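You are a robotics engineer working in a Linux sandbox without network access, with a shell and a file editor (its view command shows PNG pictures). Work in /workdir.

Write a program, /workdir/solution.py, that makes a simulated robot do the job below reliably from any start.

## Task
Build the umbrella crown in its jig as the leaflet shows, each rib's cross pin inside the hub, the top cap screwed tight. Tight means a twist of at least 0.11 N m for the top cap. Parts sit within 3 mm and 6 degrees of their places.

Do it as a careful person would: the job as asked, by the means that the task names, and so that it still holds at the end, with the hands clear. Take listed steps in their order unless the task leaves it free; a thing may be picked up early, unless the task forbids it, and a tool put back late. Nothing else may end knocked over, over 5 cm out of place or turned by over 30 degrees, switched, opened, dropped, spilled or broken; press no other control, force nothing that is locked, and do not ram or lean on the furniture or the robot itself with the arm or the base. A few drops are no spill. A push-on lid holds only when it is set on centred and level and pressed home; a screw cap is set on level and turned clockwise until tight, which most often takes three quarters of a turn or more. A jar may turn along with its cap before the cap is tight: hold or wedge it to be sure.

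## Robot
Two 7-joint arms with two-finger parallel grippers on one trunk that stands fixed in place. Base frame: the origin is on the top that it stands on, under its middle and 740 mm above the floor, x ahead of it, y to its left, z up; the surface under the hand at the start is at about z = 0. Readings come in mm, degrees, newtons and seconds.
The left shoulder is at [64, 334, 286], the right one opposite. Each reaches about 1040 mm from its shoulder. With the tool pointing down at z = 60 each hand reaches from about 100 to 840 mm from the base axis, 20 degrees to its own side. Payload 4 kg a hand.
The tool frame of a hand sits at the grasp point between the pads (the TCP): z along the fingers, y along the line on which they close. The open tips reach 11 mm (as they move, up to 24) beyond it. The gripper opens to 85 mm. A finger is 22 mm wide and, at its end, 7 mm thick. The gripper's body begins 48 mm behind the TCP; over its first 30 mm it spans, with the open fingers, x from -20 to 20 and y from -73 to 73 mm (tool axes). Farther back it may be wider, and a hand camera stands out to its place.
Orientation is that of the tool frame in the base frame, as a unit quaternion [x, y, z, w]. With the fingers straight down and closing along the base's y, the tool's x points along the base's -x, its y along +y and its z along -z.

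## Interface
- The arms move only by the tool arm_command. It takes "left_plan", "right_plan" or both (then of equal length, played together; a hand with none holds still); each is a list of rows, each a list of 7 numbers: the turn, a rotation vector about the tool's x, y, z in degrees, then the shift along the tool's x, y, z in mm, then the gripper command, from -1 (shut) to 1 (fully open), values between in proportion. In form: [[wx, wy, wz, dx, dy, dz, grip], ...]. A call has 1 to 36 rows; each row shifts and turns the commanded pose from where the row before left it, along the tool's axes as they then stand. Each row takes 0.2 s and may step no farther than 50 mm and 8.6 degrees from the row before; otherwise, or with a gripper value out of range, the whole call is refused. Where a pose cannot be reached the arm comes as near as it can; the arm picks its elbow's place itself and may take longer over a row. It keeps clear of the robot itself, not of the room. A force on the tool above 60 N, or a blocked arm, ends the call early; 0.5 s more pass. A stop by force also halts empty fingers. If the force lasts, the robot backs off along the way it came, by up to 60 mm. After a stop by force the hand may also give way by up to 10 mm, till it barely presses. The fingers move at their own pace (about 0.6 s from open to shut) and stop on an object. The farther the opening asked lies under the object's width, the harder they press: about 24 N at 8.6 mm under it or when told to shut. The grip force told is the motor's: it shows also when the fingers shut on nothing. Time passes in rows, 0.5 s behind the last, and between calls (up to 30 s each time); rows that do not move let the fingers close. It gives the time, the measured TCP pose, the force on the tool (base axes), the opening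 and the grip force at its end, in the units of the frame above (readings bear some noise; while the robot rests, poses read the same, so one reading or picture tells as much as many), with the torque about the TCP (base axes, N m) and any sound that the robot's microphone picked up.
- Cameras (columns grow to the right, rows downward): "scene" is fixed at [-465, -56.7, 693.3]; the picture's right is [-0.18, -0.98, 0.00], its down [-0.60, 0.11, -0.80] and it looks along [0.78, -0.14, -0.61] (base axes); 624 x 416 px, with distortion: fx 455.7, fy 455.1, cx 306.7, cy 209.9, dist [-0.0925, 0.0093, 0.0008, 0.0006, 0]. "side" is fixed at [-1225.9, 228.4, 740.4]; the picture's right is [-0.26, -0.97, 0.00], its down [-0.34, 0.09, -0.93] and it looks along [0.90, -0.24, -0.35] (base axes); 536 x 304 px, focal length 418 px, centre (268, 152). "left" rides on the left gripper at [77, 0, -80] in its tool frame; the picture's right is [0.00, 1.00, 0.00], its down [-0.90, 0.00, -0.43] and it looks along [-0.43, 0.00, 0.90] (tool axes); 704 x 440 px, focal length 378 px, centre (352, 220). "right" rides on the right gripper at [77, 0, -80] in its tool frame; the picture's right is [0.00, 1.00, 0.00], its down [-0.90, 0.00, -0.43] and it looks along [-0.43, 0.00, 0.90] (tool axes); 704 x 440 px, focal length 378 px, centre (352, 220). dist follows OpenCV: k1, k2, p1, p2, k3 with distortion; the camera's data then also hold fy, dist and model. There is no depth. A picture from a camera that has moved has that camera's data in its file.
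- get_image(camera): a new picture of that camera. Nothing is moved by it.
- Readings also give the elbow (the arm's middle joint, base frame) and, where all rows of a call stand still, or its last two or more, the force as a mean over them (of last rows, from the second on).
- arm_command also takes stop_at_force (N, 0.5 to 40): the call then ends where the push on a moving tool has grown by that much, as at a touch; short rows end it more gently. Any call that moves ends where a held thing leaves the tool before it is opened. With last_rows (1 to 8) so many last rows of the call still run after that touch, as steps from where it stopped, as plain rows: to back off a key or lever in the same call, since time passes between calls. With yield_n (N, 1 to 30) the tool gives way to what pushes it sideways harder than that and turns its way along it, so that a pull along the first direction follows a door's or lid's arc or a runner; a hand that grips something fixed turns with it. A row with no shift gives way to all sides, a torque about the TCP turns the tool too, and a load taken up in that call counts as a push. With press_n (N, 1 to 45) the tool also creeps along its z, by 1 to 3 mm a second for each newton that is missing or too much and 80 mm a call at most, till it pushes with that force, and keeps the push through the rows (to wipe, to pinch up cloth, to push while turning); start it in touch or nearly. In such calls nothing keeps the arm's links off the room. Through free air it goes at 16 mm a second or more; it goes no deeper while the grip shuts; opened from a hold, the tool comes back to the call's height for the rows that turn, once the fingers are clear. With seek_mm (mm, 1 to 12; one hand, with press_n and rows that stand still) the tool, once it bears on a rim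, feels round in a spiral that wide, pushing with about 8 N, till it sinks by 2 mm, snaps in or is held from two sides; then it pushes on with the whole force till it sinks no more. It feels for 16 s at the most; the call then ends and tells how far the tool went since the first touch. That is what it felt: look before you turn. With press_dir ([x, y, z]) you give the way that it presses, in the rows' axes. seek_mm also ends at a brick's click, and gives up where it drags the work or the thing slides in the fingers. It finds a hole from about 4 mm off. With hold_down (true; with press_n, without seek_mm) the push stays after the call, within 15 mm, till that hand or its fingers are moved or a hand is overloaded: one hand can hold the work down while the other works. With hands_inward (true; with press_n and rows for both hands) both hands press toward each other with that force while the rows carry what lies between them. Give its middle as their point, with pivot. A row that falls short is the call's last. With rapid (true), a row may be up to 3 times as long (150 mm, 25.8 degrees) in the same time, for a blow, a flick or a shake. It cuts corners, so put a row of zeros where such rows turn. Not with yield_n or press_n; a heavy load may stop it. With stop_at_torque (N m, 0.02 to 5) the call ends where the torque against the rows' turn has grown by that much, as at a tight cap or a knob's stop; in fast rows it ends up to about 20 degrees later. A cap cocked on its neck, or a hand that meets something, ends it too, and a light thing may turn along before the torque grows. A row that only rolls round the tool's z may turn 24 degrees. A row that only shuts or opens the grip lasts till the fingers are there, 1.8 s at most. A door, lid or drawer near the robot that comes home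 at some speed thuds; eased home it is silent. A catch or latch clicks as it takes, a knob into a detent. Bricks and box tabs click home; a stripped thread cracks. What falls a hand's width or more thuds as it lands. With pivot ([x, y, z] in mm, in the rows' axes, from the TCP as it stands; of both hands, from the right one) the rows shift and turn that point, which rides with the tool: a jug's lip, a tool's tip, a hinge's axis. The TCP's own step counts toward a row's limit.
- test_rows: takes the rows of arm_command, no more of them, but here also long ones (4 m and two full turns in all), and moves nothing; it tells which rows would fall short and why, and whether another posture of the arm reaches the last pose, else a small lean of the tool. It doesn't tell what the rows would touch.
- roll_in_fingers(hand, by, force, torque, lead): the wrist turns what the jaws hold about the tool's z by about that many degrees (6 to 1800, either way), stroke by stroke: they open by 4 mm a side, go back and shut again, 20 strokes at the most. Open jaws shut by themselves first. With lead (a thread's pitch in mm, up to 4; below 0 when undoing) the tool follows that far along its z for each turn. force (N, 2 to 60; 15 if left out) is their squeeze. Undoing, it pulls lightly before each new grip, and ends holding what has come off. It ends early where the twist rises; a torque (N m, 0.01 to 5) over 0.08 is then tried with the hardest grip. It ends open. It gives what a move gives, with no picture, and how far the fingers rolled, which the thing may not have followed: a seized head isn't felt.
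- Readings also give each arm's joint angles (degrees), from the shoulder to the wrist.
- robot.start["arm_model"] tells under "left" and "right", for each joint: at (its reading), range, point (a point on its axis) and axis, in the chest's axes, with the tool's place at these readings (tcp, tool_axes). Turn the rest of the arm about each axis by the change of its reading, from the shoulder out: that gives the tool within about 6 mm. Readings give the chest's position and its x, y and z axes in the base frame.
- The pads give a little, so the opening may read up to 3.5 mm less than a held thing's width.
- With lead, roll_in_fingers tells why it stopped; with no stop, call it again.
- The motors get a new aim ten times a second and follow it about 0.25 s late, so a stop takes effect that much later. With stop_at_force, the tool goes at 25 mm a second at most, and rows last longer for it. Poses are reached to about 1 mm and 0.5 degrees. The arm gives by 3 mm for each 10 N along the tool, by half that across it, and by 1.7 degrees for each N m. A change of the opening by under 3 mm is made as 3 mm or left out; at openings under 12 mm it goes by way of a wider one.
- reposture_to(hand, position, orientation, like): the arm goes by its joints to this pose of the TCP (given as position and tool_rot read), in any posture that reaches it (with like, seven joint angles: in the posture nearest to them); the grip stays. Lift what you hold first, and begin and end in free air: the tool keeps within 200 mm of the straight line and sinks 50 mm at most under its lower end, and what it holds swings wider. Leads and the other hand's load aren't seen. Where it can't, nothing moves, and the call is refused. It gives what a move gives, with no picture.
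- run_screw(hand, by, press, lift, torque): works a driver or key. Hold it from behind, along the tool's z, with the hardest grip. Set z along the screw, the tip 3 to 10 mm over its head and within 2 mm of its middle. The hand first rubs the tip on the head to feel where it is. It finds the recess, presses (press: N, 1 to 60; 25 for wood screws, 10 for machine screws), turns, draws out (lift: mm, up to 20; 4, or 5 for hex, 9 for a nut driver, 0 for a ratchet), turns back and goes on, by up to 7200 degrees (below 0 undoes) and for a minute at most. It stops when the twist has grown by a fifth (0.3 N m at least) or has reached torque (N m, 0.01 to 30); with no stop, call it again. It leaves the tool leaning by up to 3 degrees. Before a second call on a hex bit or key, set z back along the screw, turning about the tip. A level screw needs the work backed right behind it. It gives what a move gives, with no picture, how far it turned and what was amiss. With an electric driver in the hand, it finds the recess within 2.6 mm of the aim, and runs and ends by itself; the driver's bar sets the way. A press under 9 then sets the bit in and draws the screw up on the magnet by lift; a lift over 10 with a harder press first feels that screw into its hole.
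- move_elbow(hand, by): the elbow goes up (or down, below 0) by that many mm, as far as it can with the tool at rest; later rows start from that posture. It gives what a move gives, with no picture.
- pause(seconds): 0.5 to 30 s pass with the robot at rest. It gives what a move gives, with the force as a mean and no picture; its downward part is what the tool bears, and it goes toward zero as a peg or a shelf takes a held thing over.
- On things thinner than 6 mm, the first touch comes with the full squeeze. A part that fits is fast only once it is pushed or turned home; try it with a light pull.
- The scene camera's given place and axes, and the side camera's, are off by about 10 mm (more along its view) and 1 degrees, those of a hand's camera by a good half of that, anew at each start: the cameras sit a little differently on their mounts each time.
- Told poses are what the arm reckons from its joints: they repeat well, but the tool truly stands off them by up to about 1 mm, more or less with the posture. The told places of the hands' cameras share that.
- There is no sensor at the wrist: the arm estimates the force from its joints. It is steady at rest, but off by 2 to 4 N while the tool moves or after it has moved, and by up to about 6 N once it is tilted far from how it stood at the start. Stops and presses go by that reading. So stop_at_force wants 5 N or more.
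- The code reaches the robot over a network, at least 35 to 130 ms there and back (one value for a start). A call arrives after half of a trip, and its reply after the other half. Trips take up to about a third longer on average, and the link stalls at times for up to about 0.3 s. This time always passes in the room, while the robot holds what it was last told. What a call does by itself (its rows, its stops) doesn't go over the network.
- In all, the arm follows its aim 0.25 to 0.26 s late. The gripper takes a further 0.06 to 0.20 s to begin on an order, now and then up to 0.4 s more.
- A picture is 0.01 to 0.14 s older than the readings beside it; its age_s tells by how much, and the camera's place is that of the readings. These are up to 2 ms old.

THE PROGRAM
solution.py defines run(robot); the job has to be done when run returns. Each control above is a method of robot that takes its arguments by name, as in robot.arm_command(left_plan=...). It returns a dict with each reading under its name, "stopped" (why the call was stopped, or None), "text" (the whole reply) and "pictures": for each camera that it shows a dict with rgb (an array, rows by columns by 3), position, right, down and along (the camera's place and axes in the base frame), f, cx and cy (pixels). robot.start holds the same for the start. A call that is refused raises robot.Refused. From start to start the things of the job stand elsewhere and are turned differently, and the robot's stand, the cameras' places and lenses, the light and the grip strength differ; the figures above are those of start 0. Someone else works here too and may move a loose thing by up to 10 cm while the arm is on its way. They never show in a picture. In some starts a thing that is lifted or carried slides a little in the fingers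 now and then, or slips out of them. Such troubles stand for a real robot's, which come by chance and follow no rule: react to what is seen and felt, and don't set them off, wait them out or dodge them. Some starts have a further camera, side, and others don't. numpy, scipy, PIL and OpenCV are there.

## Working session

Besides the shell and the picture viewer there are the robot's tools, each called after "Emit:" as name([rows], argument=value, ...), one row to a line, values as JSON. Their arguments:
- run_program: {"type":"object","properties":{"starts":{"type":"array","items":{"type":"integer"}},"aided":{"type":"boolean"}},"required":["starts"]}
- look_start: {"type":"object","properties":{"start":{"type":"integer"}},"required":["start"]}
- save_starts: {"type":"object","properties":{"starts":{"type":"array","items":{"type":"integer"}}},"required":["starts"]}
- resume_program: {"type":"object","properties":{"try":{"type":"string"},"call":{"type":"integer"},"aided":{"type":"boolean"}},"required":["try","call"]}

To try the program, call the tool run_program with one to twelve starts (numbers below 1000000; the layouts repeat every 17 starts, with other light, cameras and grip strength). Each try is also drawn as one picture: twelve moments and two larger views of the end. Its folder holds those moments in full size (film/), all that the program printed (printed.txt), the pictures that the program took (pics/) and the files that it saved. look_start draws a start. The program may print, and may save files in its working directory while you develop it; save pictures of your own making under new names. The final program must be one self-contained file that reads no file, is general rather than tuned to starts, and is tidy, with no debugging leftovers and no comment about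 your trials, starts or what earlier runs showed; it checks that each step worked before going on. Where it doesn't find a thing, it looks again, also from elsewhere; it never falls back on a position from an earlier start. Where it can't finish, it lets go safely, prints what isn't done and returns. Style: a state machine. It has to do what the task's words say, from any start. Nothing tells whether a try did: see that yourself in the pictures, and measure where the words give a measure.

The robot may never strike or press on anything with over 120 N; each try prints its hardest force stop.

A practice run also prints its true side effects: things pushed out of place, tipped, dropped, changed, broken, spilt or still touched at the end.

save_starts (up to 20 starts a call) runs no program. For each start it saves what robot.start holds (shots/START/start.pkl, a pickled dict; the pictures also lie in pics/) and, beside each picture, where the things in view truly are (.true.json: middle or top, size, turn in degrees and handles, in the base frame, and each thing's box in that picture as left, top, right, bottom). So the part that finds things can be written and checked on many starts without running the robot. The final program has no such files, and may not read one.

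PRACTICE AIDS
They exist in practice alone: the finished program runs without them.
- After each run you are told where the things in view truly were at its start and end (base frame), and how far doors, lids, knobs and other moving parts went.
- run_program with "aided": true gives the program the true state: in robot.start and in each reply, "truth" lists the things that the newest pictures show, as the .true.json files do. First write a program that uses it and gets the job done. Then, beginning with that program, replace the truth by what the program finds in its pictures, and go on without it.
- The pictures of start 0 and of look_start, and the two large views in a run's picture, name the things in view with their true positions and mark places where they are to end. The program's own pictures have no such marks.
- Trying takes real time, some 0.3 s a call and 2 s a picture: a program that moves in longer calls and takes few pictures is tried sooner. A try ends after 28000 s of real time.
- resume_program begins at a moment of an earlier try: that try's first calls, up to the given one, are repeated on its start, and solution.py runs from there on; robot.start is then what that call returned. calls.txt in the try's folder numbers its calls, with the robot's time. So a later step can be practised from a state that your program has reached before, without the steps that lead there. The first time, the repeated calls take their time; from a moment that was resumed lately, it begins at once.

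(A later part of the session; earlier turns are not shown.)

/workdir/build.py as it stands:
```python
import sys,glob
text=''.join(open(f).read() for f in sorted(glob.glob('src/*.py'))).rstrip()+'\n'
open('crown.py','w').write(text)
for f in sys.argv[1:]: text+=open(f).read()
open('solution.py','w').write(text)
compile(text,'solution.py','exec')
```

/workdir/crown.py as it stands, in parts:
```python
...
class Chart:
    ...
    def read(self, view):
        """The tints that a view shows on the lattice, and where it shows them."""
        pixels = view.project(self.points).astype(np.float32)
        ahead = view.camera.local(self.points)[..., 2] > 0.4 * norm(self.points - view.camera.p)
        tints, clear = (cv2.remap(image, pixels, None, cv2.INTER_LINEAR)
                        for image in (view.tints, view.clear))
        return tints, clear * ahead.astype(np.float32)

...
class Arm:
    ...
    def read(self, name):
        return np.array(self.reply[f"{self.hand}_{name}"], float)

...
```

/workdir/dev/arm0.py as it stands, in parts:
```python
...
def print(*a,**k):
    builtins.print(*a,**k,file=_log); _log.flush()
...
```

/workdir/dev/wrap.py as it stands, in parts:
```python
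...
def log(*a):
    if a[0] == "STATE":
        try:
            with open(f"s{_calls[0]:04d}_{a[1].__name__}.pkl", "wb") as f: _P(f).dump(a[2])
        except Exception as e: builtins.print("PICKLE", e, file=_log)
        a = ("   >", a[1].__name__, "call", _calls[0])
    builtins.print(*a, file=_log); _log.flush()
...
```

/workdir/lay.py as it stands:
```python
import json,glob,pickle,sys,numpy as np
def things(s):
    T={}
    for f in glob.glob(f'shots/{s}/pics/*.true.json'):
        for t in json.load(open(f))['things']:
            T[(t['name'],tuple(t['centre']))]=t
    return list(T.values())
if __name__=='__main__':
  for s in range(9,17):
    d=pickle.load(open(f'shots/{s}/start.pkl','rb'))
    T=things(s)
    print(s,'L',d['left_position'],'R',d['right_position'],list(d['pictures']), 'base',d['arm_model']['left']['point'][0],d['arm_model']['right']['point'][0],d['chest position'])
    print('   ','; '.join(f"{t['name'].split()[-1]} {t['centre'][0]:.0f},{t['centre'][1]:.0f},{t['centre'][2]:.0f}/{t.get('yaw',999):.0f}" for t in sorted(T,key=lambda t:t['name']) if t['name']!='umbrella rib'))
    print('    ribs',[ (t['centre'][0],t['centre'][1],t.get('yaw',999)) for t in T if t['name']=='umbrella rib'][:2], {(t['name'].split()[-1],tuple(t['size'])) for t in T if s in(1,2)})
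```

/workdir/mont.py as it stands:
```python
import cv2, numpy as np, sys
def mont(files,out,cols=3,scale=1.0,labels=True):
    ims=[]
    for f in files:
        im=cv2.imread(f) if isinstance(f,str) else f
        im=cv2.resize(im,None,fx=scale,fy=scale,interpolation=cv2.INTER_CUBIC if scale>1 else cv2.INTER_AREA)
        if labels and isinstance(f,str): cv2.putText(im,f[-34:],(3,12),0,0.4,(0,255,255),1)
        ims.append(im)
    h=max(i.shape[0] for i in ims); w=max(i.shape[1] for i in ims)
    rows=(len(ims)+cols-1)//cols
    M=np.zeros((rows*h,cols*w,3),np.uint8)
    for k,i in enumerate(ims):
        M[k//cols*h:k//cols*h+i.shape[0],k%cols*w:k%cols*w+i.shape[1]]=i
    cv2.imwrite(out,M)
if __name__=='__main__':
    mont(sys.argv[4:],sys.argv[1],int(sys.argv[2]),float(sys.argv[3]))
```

```bash
cd /workdir && cat src/g_move.py; sed -n 1,250p src/h_job.py
```

```text
# ---------------------------------------------------------------- both arms over the bench


class Hands:
    """Moves one arm at a time over the bench and keeps the other out of its way."""

    def __init__(self, robot):
        self.arms = [Arm(robot, "right"), Arm(robot, "left")]
        self.arm, self.bench = self.arms[0], None

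    @property
    def other(self):
        return self.arms[self.arm is self.arms[0]]

    def go(self, *poses, **options):
        self.insist(self.arm.move(*poses, **options))

    def insist(self, why):
        if why:
            raise Trouble(f"the {self.arm.hand} arm stopped: {why}")
        if self.arm.has_lost_load():
            raise Trouble(f"the {self.arm.hand} hand has lost its part")

    def travel(self, goal, joints=None, detour=True):
        """Takes the hand up, over the things on the bench, and down to the goal."""
        arm = self.arm
        joints = arm.posture([goal]) if joints is None else joints
        if joints is None:
            raise Trouble("a place is out of reach")
        way = free_way(self.bench, arm, goal, joints, np.vstack([hand_balls(round(arm.gap)), arm.load]))
        try:
            if way is None:
                raise NoWay("there is no free way for the hand")
            first, last, nearby = way
            if norm(first.p - arm.aim.p) > 1:
                self.go(first, step=45)
            self.insist(arm.swing_to(last, nearby))
        except NoWay as refusal:
            log("NOWAY", refusal)
            if not (detour and self.bench):
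                raise
            place = self.bench.jig.p + 300 * UP
            self.travel(Pose(place, tool_down(bearing(arm.shoulder - place))), detour=False)
            return self.travel(goal, joints, detour=False)
        self.go(goal, rest=2 if norm(goal.p - last.p) > 1 else 1)

    def park(self, arm):
        """Folds an arm up over its own base."""
        if not arm.parked:
            self.arm = arm
            joints = vec(arm.base_angle(arm.home), -2, 0, 22, 0, 113, np.clip(arm.joints[6], -90, 90))
            self.travel(arm.forward(joints)[0], joints)
            arm.parked = True

    def use(self, arm):
        """Gives the bench to one arm."""
        self.park(self.arms[arm is self.arms[0]])
        self.arm = arm
        if arm.jig is None:
            self.calibrate(self.bench.jig)

    def look_round(self, place):
        """Four views from a place high over the bench."""
        arm, views = self.arm, []
        inward = bearing(arm.shoulder - place)
        for angle in vec(135, 45, -45, -135) * np.copysign(1, arm.joints[6]):
            self.travel(Pose(place, tool_down(inward + angle)))
            views.append(arm.look())
        return views

    def look_at(self, place):
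        """Up to four views of a place on the bench, from as near as there is room."""
        def reach(arm):
            return norm((place - arm.shoulder)[:2]) - 330 * (arm is self.arm) * (norm((place - arm.shoulder)[:2]) < 680)

        self.use(min(self.arms, key=reach))
        arm, views = self.arm, []
        arm.ask_gap(85)
        inward, toward = bearing(arm.shoulder - place), unit((self.bench.jig.p - place) * FLAT)
        for yaw in inward + vec(135, 45, -45, -135) * np.copysign(1, arm.joints[6]):
            options = [Plan(arm, [arm.raised(Pose(place + 30 * heading(yaw) + aside * toward, tool_down(yaw)), z)], 85,
                            z / 4 + aside / 3) for z, aside in product((210, 260, 310, 360), (0, 50, 100, 150))]
            plan = best_plan(self.bench, options, least=15)
            if plan:
                self.travel(plan.way[0], plan.joints)
                views.append(arm.look())
        return views

    def calibrate(self, near):
        """Learns how the camera sits and where this arm finds the jig; returns the views."""
        arm, views = self.arm, []
        inward, place = bearing(arm.shoulder - near.p), near.p + 185 * UP
        side = np.copysign(1, arm.joints[6])
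        arm.ask_gap(85)
        self.travel(Pose(place + (0 if self.bench else 200) * UP, tool_down(inward + 90 * side)))
        self.go(Pose(place, arm.aim.R), rest=2)
        views.append(arm.look())
        self.travel(Pose(place, tool_down(inward - 90 * side)))
        views.append(arm.look())
        for shift in (-45, 45):
            self.go(Pose(place + arm.aim.R @ vec(20, shift, 0), arm.aim.R), rest=2)
            views.append(arm.look())
        mount, jig = calibrate(views, near)
        log("CAL", arm.hand, mount, jig.pose.p, jig.pose.yaw, jig.support)
        if jig.support < 0.55:
            raise Trouble("the jig is not seen clearly")
        turns = round((near.yaw - jig.pose.yaw) / 60) if self.bench else 0
        arm.mount, arm.jig = mount, jig.pose @ upright([0, 0, 0], 60 * turns)
        return views


# ---------------------------------------------------------------- the job

LEANS = [0, 12, -12, 24, -24, 36, -36, 44, -48]
TIGHT_TWIST, LEAST_THREAD, MOST_THREAD = 0.22, 900, 2600
MOST_TROUBLES = 10


class Job(Hands):
    """The state machine: each state is a method that returns the next one, or None at the end."""

    def __init__(self, robot):
        super().__init__(robot)
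        self.room = np.array(robot.start["pictures"]["scene"]["position"])
        self.todo, self.troubles, self.views = list(STEPS), 0, []
        self.sighting = self.plan = self.goal = self.held = None
        self.exact = self.missing = False
        self.lookouts, self.visited, self.failed, self.turned = None, [], [], 0

    @property
    def step(self):
        return self.todo[0]

    def hold(self, held):
        """Notes the part's pose in the hand; None if the hand is empty."""
        self.held = held
        self.arm.load = NO_LOAD if held is None else self.step.balls(held)
        self.arm.load_gap = 0 if held is None else self.arm.gap

    # -------- finding

    def survey(self):
        """Finds the jig, the leaflet, the walls and the parts, from above."""
        for arm in self.arms:
            arm.move(arm.aim.at_height(400))
        if self.views:
            self.views += self.look_round(self.arm.aim.p + 90 * heading(self.troubles * 120))
        else:
            for self.arm in self.arms:
                self.views += self.look_round(self.arm.aim.p)
                self.park(self.arms[0])
        near = find_jig(self.views)
        if near is None:
            raise Trouble("the jig is not found")
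        self.views += self.calibrate(near)
        for view in self.views:
            if view.hand == self.arm.hand:
                view.set_mount(self.arm.mount)
        leaflet, shoulders = find_leaflet(self.views, self.arm.jig), [arm.shoulder for arm in self.arms]
        if leaflet is None and self.troubles < 2:
            raise Trouble("the leaflet is not found")
        self.bench = Bench(self.arm.jig, leaflet, Walls(self.views, self.arm.jig, shoulders, self.room), shoulders)
        self.bench.update(self.views)
        for arm in self.arms:
            arm.walls = self.bench.walls
        self.views, self.troubles = [], 0
        log("SEEN", leaflet.p, leaflet.yaw, {n: [(s.pose.p[:2].round().tolist(), round(s.score, 2)) for s in v[:6 if n == "rib" else 2]] for n, v in self.bench.seen.items()})
        return self.choose

    def choose(self):
        """Picks the part for the next step and a way to grip it."""
        if not self.todo:
            return self.finish
        log("STEP", self.step.name, self.step.sector)
        if not self.missing:
            for least, self.sighting in product((1.5, -8), self.bench.likely(self.step.name)):
                self.plan = self.plan_grip(self.sighting.pose, least)
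                if self.plan:
                    return self.approach
        return self.search

    def search(self):
        """Looks for the part from the next lookout, the nearest to where it was last first."""
        step, bench = self.step, self.bench
        if self.lookouts is None:
            self.lookouts = bench.lookouts(bench.jig.p, [arm.shoulder for arm in self.arms])
        if not self.lookouts:
            print(f"No {step.name} is found that a hand can grip.")
            return self.give_up
        place = self.lookouts.pop(0)
        views = self.look_at(place)
        self.visited.append(place)
        if self.missing and step.name != "cap" and norm(place - bench.jig.p) < 60 and self.is_seated(views):
            bench.loose[step.name] -= 1
            return self.advance
        if step.name == "shaft" and bench.shaft_waits:
            bench.update(views, place, 250)
            return self.choose
        finds = locate(views, step.kind, bench, place) if len(views) > 1 else []
        log("SEARCH", place, [(f.pose.p.round(1).tolist(), round(f.pose.tilt), round(f.support, 2), round(f.agreement, 2)) for f in finds])
        for find in finds:
            middle = find.pose.apply(step.kind.middle) * FLAT
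            if find.support + find.agreement > 0.9 and min(norm(middle - p) for p in self.visited) > 70:
                self.lookouts.insert(0, middle)
                break
            if find.support + find.agreement > 1.0 and find.agreement > 0.56:
                bench.add_stray(step.name, find.pose)
                self.missing = False
                return self.choose
        return self.search

    def miss(self, place):
        """Notes that the part is to be looked for, beginning at a place."""
        self.missing, self.visited = True, []
        self.lookouts = self.bench.lookouts(place * FLAT, [arm.shoulder for arm in self.arms])

    def is_seated(self, views):
        """Whether the views show the part in its place in the crown."""
        step, jig = self.step, self.arm.jig
        goals = step.goals(jig)[:1]
        screen = Shape(*[Placed(shape, jig @ self.bench.jig.inverse() @ pose) for pose, shape in self.bench.built[:1]], Placed(JIG, jig))
        found = fit(views, step.kind.shape, goals[0], [1.5, 1.5, 0, 0, 0, 2 if step.kind.period else 0], screen=screen.hides)
        log("CHECK", step.name, found.pose.p - goals[0].p, found.pose.yaw - goals[0].yaw, found.support, found.count)
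        return found.support > 0.4 and norm(found.pose.p - goals[0].p) < 2.2

    # -------- taking a part

    def plan_grip(self, part, least=1.5):
        """The best way for a hand to come to the part and to take it away again; or None."""
        step, bench = self.step, self.bench
        low, high = step.kind.span(part)
        off_axis = norm((part.apply(step.kind.middle) - bench.jig.p)[:2])
        threaded = off_axis < 8 and low > 8 and part.tilt < 20
        guided = threaded or (step.name == "shaft" and part.tilt < 20) or low > 95
        clear = max(high + 90, 160 if off_axis < 190 else 0)

        def lifts(plan):
            out = plan.way[0].p - plan.way[1].p
            return guided or bench.clearance(along([Pose(9 * unit(out)), Pose(out)], 5), step.balls(part), part.p) > 0

        for leans in [[0]] if threaded else [[0], LEANS] if part.tilt < 3 else [LEANS]:
            options = []
            for tool, opening, cost, width in step.grips(part, leans, bench.floor(part.p)):
                cost += 20 * sum(norm(tool.p - bad.p) < 5 and abs(tool.R[:, 1] @ bad.R[:, 1]) > 0.9 for bad in self.failed)
                way = [backed(tool, (clear + 24 - tool.p[2]) / max(0.85, -tool.R[2, 2])), tool]
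                options += [Plan(arm, way, opening, cost + 12 * (arm is not self.arm), width) for arm in self.arms]
            plan = best_plan(bench, options, part.p, least, lifts)
            if plan:
                log("PLAN", plan.arm.hand, plan.way[1].p, round(wrap(plan.way[1].yaw + 180)), round(plan.way[1].tilt), plan.opening, round(plan.cost), plan.joints.round())
                return plan
        return None

    def refind(self, view):
        """The pose of the chosen part in a view from above; it may have been moved."""
        step, bench, old = self.step, self.bench, self.sighting
        fresh = bench.update([view], old.pose.p, 130).get(step.name, [])
        log("REFIND", [(s.pose.p.round(1).tolist(), round(s.pose.yaw, 1), round(s.score, 2)) for s in fresh])
        fresh = [s for s in fresh if s.score > 0.12]
        if fresh and not old.stray:
            return min(fresh, key=lambda s: norm(s.pose.p - old.pose.p))
        return old._replace(pose=self.confirm(view, old.pose, 8)) if old.pose.tilt < 1 else old

    def confirm(self, view, part, limit):
        """The exact pose of an upright part, if a view shows it within a limit of where it should be."""
        kind, foot = (KINDS["stand"], Pose(6 * UP)) if self.bench.shaft_waits else (self.step.kind, Pose())
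        base = part @ foot.inverse()
        found = kind.settle(view, base)
        spin = wrap(found.pose.yaw - base.yaw, min(kind.period, 30 if self.bench.shaft_waits else 360)) if kind.period else 0
        log("NEAR", found.pose.p - base.p, spin, found.support)
        if found.support < 0.38 or norm(found.pose.p - base.p) > limit:
            self.bench.forget(self.step.name, part.p)
            if self.sighting.stray:
                self.miss(part.p)
            raise Trouble(f"the {self.step.name} is not where it was seen")
        return upright(found.pose.p, base.yaw + spin) @ foot

    def approach(self):
        """Looks at the part from above, and from near by once the grip is settled."""
        step, bench = self.step, self.bench
        if self.plan.cost > HANDOVER_COST - 15:
            for arm in self.arms:
                if arm.jig is None:
                    self.use(arm)
        self.use(self.plan.arm)
        arm = self.arm
        arm.ask_gap(self.plan.opening)
        self.travel(self.plan.way[0], self.plan.joints)
        self.sighting = self.refind(arm.look())
        part = self.sighting.pose
        self.plan = self.plan_grip(part) or self.plan_grip(part, -3)
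        if self.plan is None:
            raise Trouble(f"there is no room to grip the {step.name}")
        if self.plan.arm is not arm:
            return self.approach
        high, tool = self.plan.way
        arm.ask_gap(self.plan.opening)
        if norm(high.p - arm.aim.p) > 25 or np.abs(self.plan.joints - arm.joints).max() > 12:
            self.travel(high, self.plan.joints)
        self.go(high, backed(tool, max(0, step.kind.span(part)[1] + 24 - tool.p[2]) + 20), rest=2)
        self.exact = part.tilt < 1 and (step.name != "shaft" or bench.shaft_waits)
        if self.exact:
            change = self.confirm(arm.look(), part, 4) @ part.inverse()
            self.sighting = self.sighting._replace(pose=change @ part)
            self.plan = self.plan._replace(way=[change @ high, change @ tool])
        return self.grasp

    def grasp(self):
        """Shuts the fingers on the part and lifts it clear."""
        step, arm, bench, part = self.step, self.arm, self.bench, self.sighting.pose
        high, tool = self.plan.way
        self.failed.append(tool)
        self.go(backed(tool, max(0, step.kind.span(part)[1] + 24 - tool.p[2]) + 5), step=16)
        arm.move(tool, step=5, rest=1, stop_at_force=9)
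        if norm(arm.pose.p - tool.p) < 5:
            arm.set_gap(0)
        log("GRIP", arm.gap, arm.pose.p - tool.p)
        if not -1.4 < arm.gap - self.plan.width < (2.8 if step.kind.length else 1.4):
            arm.set_gap(self.plan.opening)
            self.go(high, step=15)
            bench.forget(step.name, part.p)
            self.miss(part.p)
            raise Trouble(f"the fingers missed the {step.name}")
        self.failed.pop()
        held = step.in_jaws(arm.pose.inverse() @ part, arm.gap)
        self.exact &= step.skew(held) < 5 or step.name == "shaft"
        if self.exact and step.name != "shaft":
            found = fit([arm.look()], step.kind.shape, arm.pose @ held, [2, 2, 0, 0, 0, 3 if step.kind.period else 0])
            log("HELD", held.p, (arm.pose.inverse() @ found.pose).p - held.p, found.support)
            held = arm.pose.inverse() @ found.pose
        self.hold(held)
        bench.take(step.name, part.p)
        if self.turned and norm((part.p - bench.jig.p)[:2]) < 3 and part.p[2] > 120:
            self.goal = step.goals(arm.jig)[0]
            return self.tighten
        self.turned = 0
        if step.name == "shaft" and part.tilt < 20:
            self.go(arm.aim.shifted(30 * UP), step=10)
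        elif tool.tilt > 3:
            self.go(high, step=25)
        return self.route

    def route(self):
        """Decides where the part goes from this grip: into the crown, onto the bench or into the other hand."""
        step, arm = self.step, self.arm
        if self.exact or (step.name == "shaft" and step.skew(self.held) < 40):
            self.plan = self.plan_seat()
            if self.plan:
                return self.carry
        if step.name != "shaft" and step.stands(self.held, round(arm.gap)):
            self.plan = self.plan_spot(Pose())
            if self.plan:
                return self.set_down
        if self.other.jig is not None and not self.other.load_gap:
            self.plan = plan_handover(self.bench, step, arm, self.held, self.other, self.spots())
            if self.plan:
                return self.hand_over
        return self.lay_aside

    # -------- moving a part to a better grip

    def spots(self):
```

```bash
cd /workdir && sed -n 251,500p src/h_job.py; cat tools.py
```

```text
        """Bare places on the bench, the handiest first."""
        arm, bench = self.arm, self.bench
        spots = [p for p in bench.bare() if 165 < norm(p - bench.jig.p) < 420 and 270 < norm((p - arm.shoulder)[:2]) < 620]
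        return sorted(spots, key=lambda p: norm((p - arm.pose.p)[:2]) + norm(p - bench.jig.p))[:60]

    def plan_spot(self, lie):
        """A way to put the part on a bare spot, lying so; or None."""
        arm = self.arm
        for spot in self.spots():
            tools = [upright(spot, yaw) @ lie @ self.held.inverse() for yaw in range(0, 360, 30)]
            options = [Plan(arm, [tool.shifted(90 * UP), tool], round(arm.gap) + 16) for tool in tools]
            plan = best_plan(self.bench, options, least=4,
                             allowed=lambda plan: self.bench.clearance(plan.way[1:], arm.load) > 20)
            if plan:
                log("SPOT", spot, plan.way[1].p, round(plan.way[1].tilt), plan.joints.round())
                return plan
        return None

    def lay_aside(self):
        """Plans to put the part down on the open bench, on the side on which it lay."""
        kind = self.step.kind
        pose = kind.at_rest(self.arm.pose @ self.held, 0)
        self.plan = self.plan_spot(pose.shifted(-pose.apply(kind.middle) * FLAT))
        if self.plan is None:
            raise Trouble(f"there is no place to put the {self.step.name} down")
        return self.set_down

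    def set_down(self):
        """Puts the part on the bench, to be gripped afresh."""
        step, arm = self.step, self.arm
        high, tool = self.plan.way
        self.travel(high, self.plan.joints)
        self.go(tool.shifted(12 * UP), step=20)
        arm.move(tool.shifted(-8 * UP), step=4, stop_at_force=6)
        self.insist(None)
        pose = tool @ self.held
        self.let_go(self.plan.opening)
        self.bench.loose[step.name] += 1
        if pose.tilt < 1 and pose.R[2, 2] > 0 and step.name != "shaft":
            self.bench.add_stray(step.name, pose)
        else:
            self.miss(pose.apply(step.kind.middle))
        self.go(high, step=15)
        return self.choose

    def let_go(self, opening):
        self.hold(None)
        self.arm.set_gap(opening)

    def hand_over(self):
        """Passes the part to the other hand, which takes it as from above."""
        step, giver, taker = self.step, self.arm, self.other
        giving, taking = self.plan
        log("HANDOVER", giving.way[0].p, giving.joints.round(), taking.way[1].p, taking.joints.round())
        self.travel(giving.way[0], giving.joints)
        try:
            self.arm = taker
            taker.ask_gap(taking.opening)
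            self.travel(taking.way[0], taking.joints)
            self.go(taking.way[1], step=5, rest=2, stop_at_force=10)
            part = giver.pose @ self.held
            taker.look()
            taker.set_gap(0)
            log("TAKEN", taker.gap, taker.read("ft_force"))
            if not -1.6 < taker.gap - taking.width < (2.8 if step.kind.length else 1.6):
                raise Trouble(f"the other hand missed the {step.name}")
        except Trouble:
            taker.set_gap(taking.opening)
            if norm(taker.pose.p - taking.way[1].p) < 70:
                taker.move(taking.way[0], step=15)
            self.park(taker)
            raise
        finally:
            self.arm = giver
        self.let_go(giving.opening)
        self.arm = taker
        self.hold(step.in_jaws(taker.pose.inverse() @ part, taker.gap))
        self.exact = False
        giver.move(giving.way[1], step=12)
        self.use(taker)
        return self.route

    # -------- building

    def plan_seat(self):
        """A way from the jig's edge over the crown and down to the part's place; or None."""
        step, arm = self.step, self.arm
        out = bearing((arm.pose @ self.held).p - arm.jig.p)
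        options = []
        for goal, (aside, radius) in product(step.goals(arm.jig), [(0, 165), (40, 165), (-40, 165), (80, 165), (-80, 165), (0, 1)]):
            edge = Pose(arm.jig.p + radius * heading(out + aside) + CRUISE_HEIGHT * UP, goal.R)
            way = [pose @ self.held.inverse() for pose in (edge, goal.at_height(CRUISE_HEIGHT), goal.at_height(step.end))]
            options.append(Plan(arm, way, round(arm.gap) + 11, abs(aside) / 10 + 30 / radius))
        return best_plan(self.bench, options, least=-3,
                         allowed=lambda plan: self.bench.clearance(plan.way[:1], np.vstack([hand_balls(plan.opening), arm.load])) > 10)

    def carry(self):
        """Takes the part to the jig's edge and looks how it sits in the fingers."""
        step, arm = self.step, self.arm
        self.goal = (self.plan.way[2] @ self.held).at_height(step.seat)
        log("PLACE", self.plan.way[2].p, round(wrap(self.plan.way[2].yaw + 180)), self.plan.joints.round(), round(self.plan.cost))
        self.travel(self.plan.way[0], self.plan.joints)
        held, slid = in_hand(arm.look(), step.kind.shape, arm.pose, self.held, self.exact)
        self.hold(held)
        if slid:
            self.exact = False
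        return self.route if slid and step.name != "shaft" else self.seat

    def seat(self):
        """Lowers the part till it bears; feels round where it bears too early."""
        step, arm = self.step, self.arm
        tool = self.goal.at_height(step.end) @ self.held.inverse()
        above = tool.shifted((CRUISE_HEIGHT - step.end) * UP)
        self.go(above, rest=1)
        self.go(tool.shifted((step.entry + 4 - step.end) * UP), step=14)
        spins = [5, -5] + list(range(-10, -56, -5)) if step.name == "shaft" else [5, -5, 0] if step.name == "hub" else []
        remedies = [("seek", 2), *[("spin", a) for a in spins[:2]], ("seek", 4), *[("spin", a) for a in spins[2:]], None]
        for remedy in remedies:
            why = arm.move(arm.aim.at_height(tool.p[2] - 4 * (step.name != "runner")), step=5, stop_at_force=8)
            log("SEAT", step.name, (arm.pose @ self.held).p - self.goal.p, why)
            self.insist(why if why and "force" not in why else None)
            if remedy and arm.pose.p[2] - tool.p[2] >= step.slack:
                self.feel(*remedy)
            if arm.pose.p[2] - tool.p[2] < step.slack:
                return self.tighten if step.name == "cap" else self.release
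        self.go(arm.aim.at_height(above.p[2]), step=12)
        self.exact = False
        raise Trouble(f"the {step.name} does not go into its place")

    def feel(self, remedy, amount):
        """Presses the part down while it feels round in a spiral, or turns about its axis."""
        arm = self.arm
        if remedy == "seek":
            arm.press(9, seek_mm=amount)
        else:
            part = arm.aim @ self.held
            arm.press(6, arm.aim.spun(part.p, wrap(self.goal.yaw + amount - part.yaw, 120) * UP))
        log("FEEL", remedy, amount, (arm.pose @ self.held).p - self.goal.p, arm.reply["stopped"])
        self.insist(None)

    def tighten(self):
        """Screws the cap down, stroke by stroke, till the twist rises twice in a row."""
        arm, rises = self.arm, 0
        grip = arm.aim
        self.hold(None)
        self.bench.loose["cap"] += 1
        self.miss(self.goal.p)
        while rises < 2:
            if self.turned > MOST_THREAD:
                self.turned = 1
                raise Trouble("the cap turns without getting tight")
            rolled, tight = arm.screw(200 if self.turned else 100, TIGHT_TWIST)
            self.turned, rises = self.turned + max(rolled, 1), (rises + 1) * tight
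            log("ROLL", rolled, tight, self.turned, arm.pose.p)
            self.wind_back(Pose([*grip.p[:2], self.step.seat + 22], arm.aim.R))
        return self.release if self.turned > LEAST_THREAD else self.unscrew

    def wind_back(self, tool):
        """Turns the open hand back round the cap, for a full stroke with the elbow in its place."""
        arm = self.arm
        arm.set_gap(42)
        tool = Pose(tool.p, tool_down(tool.yaw + 180))
        options = [Plan(arm, [tool.spun(tool.p, yaw * UP)], 42) for yaw in range(0, 360, 20)]
        options = [(plan.way[0], arm.posture(plan.way)) for plan in options]
        tool, joints = min([o for o in options if o[1] is not None], key=lambda o: abs(o[1][6] + 100) + 3 * abs(o[1][2]))
        self.insist(arm.swing_to(tool, joints))
        self.go(tool, rest=1)

    def unscrew(self):
        """Takes off a cap that jammed before it was down."""
        arm = self.arm
        arm.screw(-self.turned - 360, 0.6)
        self.turned = 0
        raise Trouble("the cap jammed on its thread")

    def release(self):
        """Lets go of the part, and looks whether it sits in its place."""
        step, arm = self.step, self.arm
        self.let_go(min(arm.gap + 11, 42 if step.name == "cap" else 85))
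        self.go(arm.aim.at_height(TIP_HEIGHT + 45), step=25, rest=2)
        if step.name == "cap":
            self.bench.loose["cap"] = 0
        if self.is_seated([arm.look()]):
            return self.advance
        self.bench.loose[step.name] += 1
        self.miss(self.bench.jig.p)
        raise Trouble(f"the {step.name} is not seen in its place")

    def advance(self):
        step = self.todo.pop(0)
        self.bench.built.append((step.goals(self.bench.jig)[0], step.kind.bulk))
        self.troubles, self.missing, self.lookouts, self.visited, self.failed = 0, False, None, [], []
        return self.choose

    # -------- when something goes wrong, and at the end

    def recover(self):
        """Finds out what the hand still holds, and goes on from there."""
        arm = self.arm
        self.troubles += 1
        if self.troubles > MOST_TROUBLES:
            return self.give_up
        if self.bench is None:
            return self.survey
        arm.move(rest=2)
        if arm.has_lost_load():
            self.bench.loose[self.step.name] += 1
            self.miss((arm.pose @ self.held).apply(self.step.kind.middle))
            self.let_go(self.arm.load_gap + 12)
        if self.held is not None:
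            return self.route if self.troubles % 3 else self.lay_aside
        if arm.aim.p[2] < 160 and arm.aim.tilt > 3:
            arm.move(backed(arm.aim, 50), step=15)
        return self.choose

    def give_up(self):
        """Puts down what the hand holds and says what is left to do."""
        print("Not done:", ", ".join(step.name for step in self.todo))
        self.todo, self.troubles = self.todo[:self.held is not None], 0
        return None

    def finish(self):
        """Takes the hand clear of the crown."""
        self.arm.move(self.arm.raised(self.arm.aim, 260), rest=2)
        self.arm.look()
        print("The crown is built.")
        return None


def run(robot):
    job = Job(robot)
    state = job.survey
    while state:
        log("STATE", state, job)
        try:
            state = state()
        except Trouble as trouble:
            log("TROUBLE", trouble)
            state = job.recover
import pickle,glob,sys,importlib,cv2,numpy as np
from crown import *
from mont import mont
np.set_printoptions(precision=2,suppress=True,linewidth=180)
def lv(f,mount=None):
    d=pickle.load(open(f,'rb')); v=View(d['pic'],d['hand'],d['tool'][0],d['gap'],d['mount'] if mount is None else mount); v.d=d; return v
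def bgr(v,g=1): return (255*(v.rgb[:,:,::-1]/255)**g).astype(np.uint8)
def lastrun(s): return sorted(glob.glob(f'runs/*_start{s}'))[-1]
def lo(f,mount,gap=85):
    """old-format pickle"""
    p=list(pickle.load(open(f,'rb'))['pictures'].values())[0]
    return View(p,'left',gap,mount)
def crop(v,X,half=70,s=3,g=0.7,marks=()):
    u=v.project(np.array(X,float)); M=np.array([[s,0,-s*(u[0]-half)],[0,s,-s*(u[1]-half)]],float)
    im=cv2.warpAffine(bgr(v,g),M,(int(2*half*s),int(2*half*s)),flags=cv2.INTER_CUBIC)
    for P,col in marks:
        for q in (v.project(P) if P.shape[-1]==3 else P): cv2.circle(im,tuple((16*(M@[*q,1])).astype(int)),12,col,-1,cv2.LINE_AA,4)
    return im
def draw(v,shape,pose,half=60,s=3,g=0.7,screen=None,at=None):
    P=pose.apply(visible_edges(v,shape,pose,screen)[0])
    return crop(v,P.mean(0) if at is None else at,half,s,g,[(P,(0,255,0))])
def pfit(views,make,q0,starts,free,names,reaches=(4,3,2,1.5,1.5),spread=(3,3,0,0,0,0),own=False):
    """fit shape params q (make(q)->shape with constant point count via fixed sampling is not needed: uses nearest-edge re-association)"""
    from scipy.optimize import least_squares
    from scipy.spatial import cKDTree
    q=np.array(q0,float); poses=list(starts)
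    for reach in reaches:
        sh=make(q)
        poses=[fit([v],sh,p,spread,reaches=(reach,reach)).pose for v,p in zip(views,poses)]
        ms=[match_edges(v,sh,p,reach) for v,p in zip(views,poses)]
        def res(x):
            qq=q.copy(); qq[free]+=x[:len(free)]; s2=make(qq); out=[]
            for i,((v,pts,found,across,w),p) in enumerate(zip(ms,poses)):
                P,T,_=s2.outline(p.local(v.camera.p)); j=cKDTree(P).query(pts)[1]
                Q=P[j]+T[j]*((pts-P[j])*T[j]).sum(1)[:,None]
                d=x[len(free)+2*i:len(free)+2*i+2]
                out.append(((v.project(p.apply(Q)+[*d,0])-found)*across).sum(1)*np.sqrt(w))
            return np.concatenate(out+[0.3*x])
        r=least_squares(res,np.zeros(len(free)+2*len(views)),loss='cauchy',f_scale=max(.35,reach/4),diff_step=None,x_scale=1,max_nfev=8,jac=lambda x:np.stack([(res(x+0.02*e)-res(x-0.02*e))/0.04 for e in np.eye(len(x))],1))
        q[free]+=r.x[:len(free)]
    sh=make(q); fits=[fit([v],sh,p,spread) for v,p in zip(views,poses)]
    print(dict(zip(names,q.round(2).tolist())),[(f.pose.p.round(1).tolist(),round(f.support,2)) for f in fits])
    return sh,[f.pose for f in fits]
def rect(v,pose,hx,hy,s=16,g=0.8,tick=2):
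    """rectified view of plane z=0 of pose; x right, y up"""
    xs=np.arange(-hx,hx,1/s); ys=np.arange(hy,-hy,-1/s)
    P=pose.apply(np.stack([*np.meshgrid(xs,ys),np.zeros((len(ys),len(xs)))],-1))
    im=cv2.remap(bgr(v,g),v.project(P).astype(np.float32),None,cv2.INTER_CUBIC)
    for x in np.arange(-(hx//tick)*tick,hx,tick):
        for y in np.arange(-(hy//tick)*tick,hy,tick):
            big=x%10==0 and y%10==0
            cv2.circle(im,(int((x+hx)*s),int((hy-y)*s)),2 if big else 1,(0,0,255) if big else (255,0,0),-1)
    return im
import lay
def survey_sets():
    cals=pickle.load(open('v/cals.pkl','rb'))
    for r in sorted(glob.glob('runs/009*')+glob.glob('runs/010*'),key=lambda r:int(r.split('start')[1])%17):
        s=int(r.split('start')[1]); V=[lv(f) for f in sorted(glob.glob(r+'/v*.pkl'))]
        for v in V: v.set_mount(cals[r,v.hand][0])
        T=pickle.load(open('v/truth.pkl','rb'))[s%17]
        _,p,y=cals[r,'left']
        yield s,V,T,upright(p,y)
import re
def runviews(run):
    """list of (state, stepname, sector, view file) in order"""
    out=[];st=None;step=(None,0)
    for l in open(run+'/log.txt'):
        if l.startswith('   > '): st=l.split()[1]
        elif l.startswith('STEP'): step=(l.split()[1],int(l.split()[2]))
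        elif l.startswith('   [v'): out.append((st,*step,run+'/'+l.split()[0][1:-1]+'.pkl'))
    return out
_cal={}
def recal(run,hand='left'):
    if (run,hand) not in _cal:
        L=open(run+'/log.txt').read().split('\n')
        i=[k for k,l in enumerate(L) if l.startswith('CAL '+hand)][0]
        fs=[run+'/'+l.split()[0][1:-1]+'.pkl' for l in L[:i] if l.startswith('   [v')][-4:]
        n=[float(x) for x in re.findall(r'-?\d+\.?\d*',L[i])]
        m,f=calibrate([lv(f,np.zeros(6)) for f in fs],upright([n[6],n[7],0],n[9]))
        _cal[run,hand]=m,f.pose@upright([0,0,0],60*round((n[9]-f.pose.yaw)/60))
    return _cal[run,hand]
def rv(run,f):
    v=lv(f); m,j=recal(run,v.hand); v.set_mount(m); v.jig=j; return v
def truth_of(run,name):
    s=int(run.split('start')[1])%17
    return [t for t in pickle.load(open('v/truth.pkl','rb'))[s] if t['name'].endswith(name)]
def part_views(name,runs,states=('approach','grasp')):
    V=[];P=[]
    for run in runs:
        for st,n,sec,f in runviews(run):
            if n==name and st in states:
                v=rv(run,f); t=truth_of(run,name)[0]; p=upright([*t['centre'][:2],0],t['yaw'] if name=='hub' else 0)
                if v.tool.tilt<3 and norm((v.tool.p-p.p)[:2])<5:
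                    fi=KINDS[name].settle(v,p)
                    if fi.support>0.4: V.append(v);P.append(fi.pose)
    return V,P
def drops(run):
    for f in sorted(glob.glob(run+'/d*.pkl')):
        d=pickle.load(open(f,'rb')); d['views']=[lv(f'{run}/v{i:03d}.pkl') for i in d['files']]; d['run']=run; yield d
```

```bash
cd /workdir && cat > names.py <<'EOF'
"""crude pyflakes: undefined globals, unused globals/imports, unknown attributes"""
import ast,sys,builtins,symtable,re
f=sys.argv[1] if len(sys.argv)>1 else 'crown.py'
src=open(f).read(); top=symtable.symtable(src,f,'exec')
defined={s.get_name() for s in top.get_symbols() if s.is_assigned() or s.is_imported() or s.is_namespace()}
used=set()
def walk(t):
    for s in t.get_symbols():
        if s.is_referenced() and (s.is_global() or t is top):
            used.add(s.get_name())
            if s.get_name() not in defined and not hasattr(builtins,s.get_name()): print('undefined',s.get_name(),'in',t.get_name())
        if t is not top and t.get_type()=='function' and s.is_local() and not s.is_referenced() and not s.is_parameter() and s.get_name()!='_':
            if not any(s.get_name() in [x.get_name() for x in c.get_symbols()] for c in t.get_children()): print('unused local',s.get_name(),'in',t.get_name())
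    for c in t.get_children(): walk(c)
walk(top)
print('unused globals',sorted(defined-used))
tree=ast.parse(src)
attrs={n.attr for n in ast.walk(tree) if isinstance(n,ast.Attribute) and isinstance(n.ctx,ast.Load)}
meths=[(c.name,m.name) for c in ast.walk(tree) if isinstance(c,ast.ClassDef) for m in c.body if isinstance(m,ast.FunctionDef)]
print('unused methods',[m for m in meths if m[1] not in attrs and not m[1].startswith('__')])
stored={n.attr for n in ast.walk(tree) if isinstance(n,ast.Attribute) and isinstance(n.ctx,ast.Store)}
print('stored, never read',sorted(stored-attrs))
own={n.attr for n in ast.walk(tree) if isinstance(n,ast.Attribute) and isinstance(n.value,ast.Name) and n.value.id in('self','arm','bench','step','kind','view','giver','taker','plan')}
cls={t.id for c in ast.walk(tree) if isinstance(c,ast.ClassDef) for a in c.body if isinstance(a,ast.Assign) for x in a.targets for t in ast.walk(x) if isinstance(t,ast.Name)}
print('unknown attrs',sorted(own-stored-{m[1] for m in meths}-cls))
print('long lines',[i+1 for i,l in enumerate(src.split('\n')) if len(l)>120 and 'log(' not in l])
EOF
python3 build.py dev/wrap.py && python3 names.py
```

```text
unused local soft in slopes
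unused local pose in residuals
unused local distinct in best_matches
unused local reach in calibrate
unused local pose in residuals
unused local clutter in blobs
unused local reach in blobs
unused local z in blobs
unused local in_view in update
unused local strays in update
unused local rest in bare
unused local pad in in_hand
undefined log in in_hand
unused local floor in locate
unused local way_up in trials
undefined log in travel
unused local toward in look_at
unused local yaw in look_at
undefined log in calibrate
undefined log in survey
undefined log in choose
undefined log in search
undefined log in is_seated
unused local opening in plan_grip
unused local cost in plan_grip
unused local width in plan_grip
unused local way in plan_grip
undefined log in plan_grip
undefined log in refind
undefined log in confirm
undefined log in grasp
undefined log in plan_spot
undefined log in hand_over
undefined log in carry
undefined log in seat
undefined log in feel
undefined log in tighten
undefined log in run
unused globals ['RIB_HOLDS', 'hub_block', 'run']
unused methods []
stored, never read []
unknown attrs ['__dict__', '_replace', 'cost', 'opening', 'way']
long lines [872, 895, 896, 1722, 1723, 1745, 1769, 1865, 1952, 1954, 1957, 1978, 1979, 2027]
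```

Emit:
run_program(starts=[3,4])

```text
start 3: the program ran to its end; ended at 1161 s after 578 calls; force stops 0; side effects: none; picture: runs/023_start3/film.png
truly, at the start (base frame, mm): umbrella shaft middle [173.0, 291.0, 65.0], turned -71.0 degrees; black runner middle [177.0, 487.0, 16.0], turned -39.0 degrees; buffer spring middle [369.0, 201.0, 10.0], turned 93.0 degrees; slotted hub middle [140.0, 45.0, 10.0], turned 180.0 degrees; brass lock plate middle [266.0, 315.0, 5.0], turned 125.0 degrees; red washer middle [374.0, 414.0, 3.0], turned 37.0 degrees; umbrella rib middle [382.0, -49.0, 15.0], turned -37.0 degrees; umbrella rib middle [364.0, -73.0, 15.0], turned -39.0 degrees; umbrella rib middle [346.0, -96.0, 15.0], turned -38.0 degrees; umbrella rib middle [327.0, -120.0, 15.0], turned -36.0 degrees; umbrella rib middle [309.0, -144.0, 15.0], turned -38.0 degrees; umbrella rib middle [291.0, -168.0, 15.0], turned -39.0 degrees; top cap middle [368.0, 32.0, 9.0], turned 38.0 degrees; crown leaflet middle [522.0, 239.0, 133.0], turned -91.0 degrees; rib rest middle [334.0, -106.0, 6.0], turned -128.0 degrees; shaft stand middle [173.0, 291.0, 13.0], turned -71.0 degrees
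truly, at the end (base frame, mm): umbrella shaft middle [230.0, 155.0, 71.0], turned -90.0 degrees; black runner middle [230.0, 155.0, 50.0], turned -63.0 degrees; buffer spring middle [230.0, 155.0, 76.0], turned 142.0 degrees; slotted hub middle [230.0, 155.0, 98.0], turned 150.0 degrees; brass lock plate middle [67.0, 218.0, 5.0], turned 59.0 degrees; red washer middle [374.0, 414.0, 3.0], turned 37.0 degrees; umbrella rib middle [175.0, 187.0, 106.0], turned 149.0 degrees; umbrella rib middle [284.0, 124.0, 108.0], turned -30.0 degrees; umbrella rib middle [230.0, 219.0, 106.0], turned 90.0 degrees; umbrella rib middle [285.0, 187.0, 106.0], turned 30.0 degrees; umbrella rib middle [230.0, 92.0, 106.0], turned -90.0 degrees; umbrella rib middle [175.0, 124.0, 106.0], turned -150.0 degrees; top cap middle [368.0, 32.0, 9.0], turned 38.0 degrees; shaft stand middle [173.0, 291.0, 13.0], turned -71.0 degrees; crown leaflet middle [522.0, 239.0, 133.0], turned -91.0 degrees; rib rest middle [334.0, -106.0, 6.0], turned -128.0 degrees
Not done: plate, washer, cap

start 4: the program ran to its end; ended at 977 s after 435 calls; force stops 0; side effects: none; picture: runs/023_start4/film.png
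truly, at the start (base frame, mm): umbrella shaft middle [281.0, 287.0, 65.0], turned -86.0 degrees; black runner middle [339.0, 516.0, 16.0], turned -177.0 degrees; buffer spring middle [357.0, 300.0, 10.0], turned 93.0 degrees; slotted hub middle [178.0, 180.0, 10.0], turned 55.0 degrees; brass lock plate middle [415.0, 264.0, 5.0], turned -26.0 degrees; red washer middle [143.0, 504.0, 3.0], turned 95.0 degrees; umbrella rib middle [308.0, -115.0, 15.0], turned -26.0 degrees; umbrella rib middle [294.0, -142.0, 15.0], turned -28.0 degrees; umbrella rib middle [281.0, -168.0, 15.0], turned -27.0 degrees; umbrella rib middle [267.0, -195.0, 15.0], turned -26.0 degrees; umbrella rib middle [253.0, -221.0, 15.0], turned -27.0 degrees; umbrella rib middle [239.0, -248.0, 15.0], turned -28.0 degrees; top cap middle [289.0, 395.0, 9.0], turned -153.0 degrees; crown leaflet middle [567.0, 28.0, 133.0], turned -88.0 degrees; rib rest middle [271.0, -180.0, 6.0], turned -117.0 degrees; shaft stand middle [281.0, 287.0, 13.0], turned -86.0 degrees
truly, at the end (base frame, mm): umbrella shaft middle [330.0, 105.0, 71.0], turned -97.0 degrees; black runner middle [330.0, 105.0, 50.0], turned 138.0 degrees; buffer spring middle [330.0, 105.0, 76.0], turned 80.0 degrees; slotted hub middle [330.0, 105.0, 98.0], turned 26.0 degrees; brass lock plate middle [331.0, 105.0, 113.0], turned -28.0 degrees; red washer middle [331.0, 105.0, 121.0], turned 15.0 degrees; umbrella rib middle [331.0, 168.0, 106.0], turned 90.0 degrees; umbrella rib middle [385.0, 136.0, 106.0], turned 30.0 degrees; umbrella rib middle [329.0, 42.0, 106.0], turned -89.0 degrees; umbrella rib middle [276.0, 137.0, 106.0], turned 151.0 degrees; umbrella rib middle [384.0, 73.0, 106.0], turned -29.0 degrees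; umbrella rib middle [275.0, 74.0, 106.0], turned -149.0 degrees; top cap middle [330.0, 105.0, 132.0], turned 127.0 degrees; crown leaflet middle [567.0, 28.0, 133.0], turned -88.0 degrees; shaft stand middle [281.0, 287.0, 13.0], turned -86.0 degrees; rib rest middle [271.0, -180.0, 6.0], turned -117.0 degrees
The crown is built.
```

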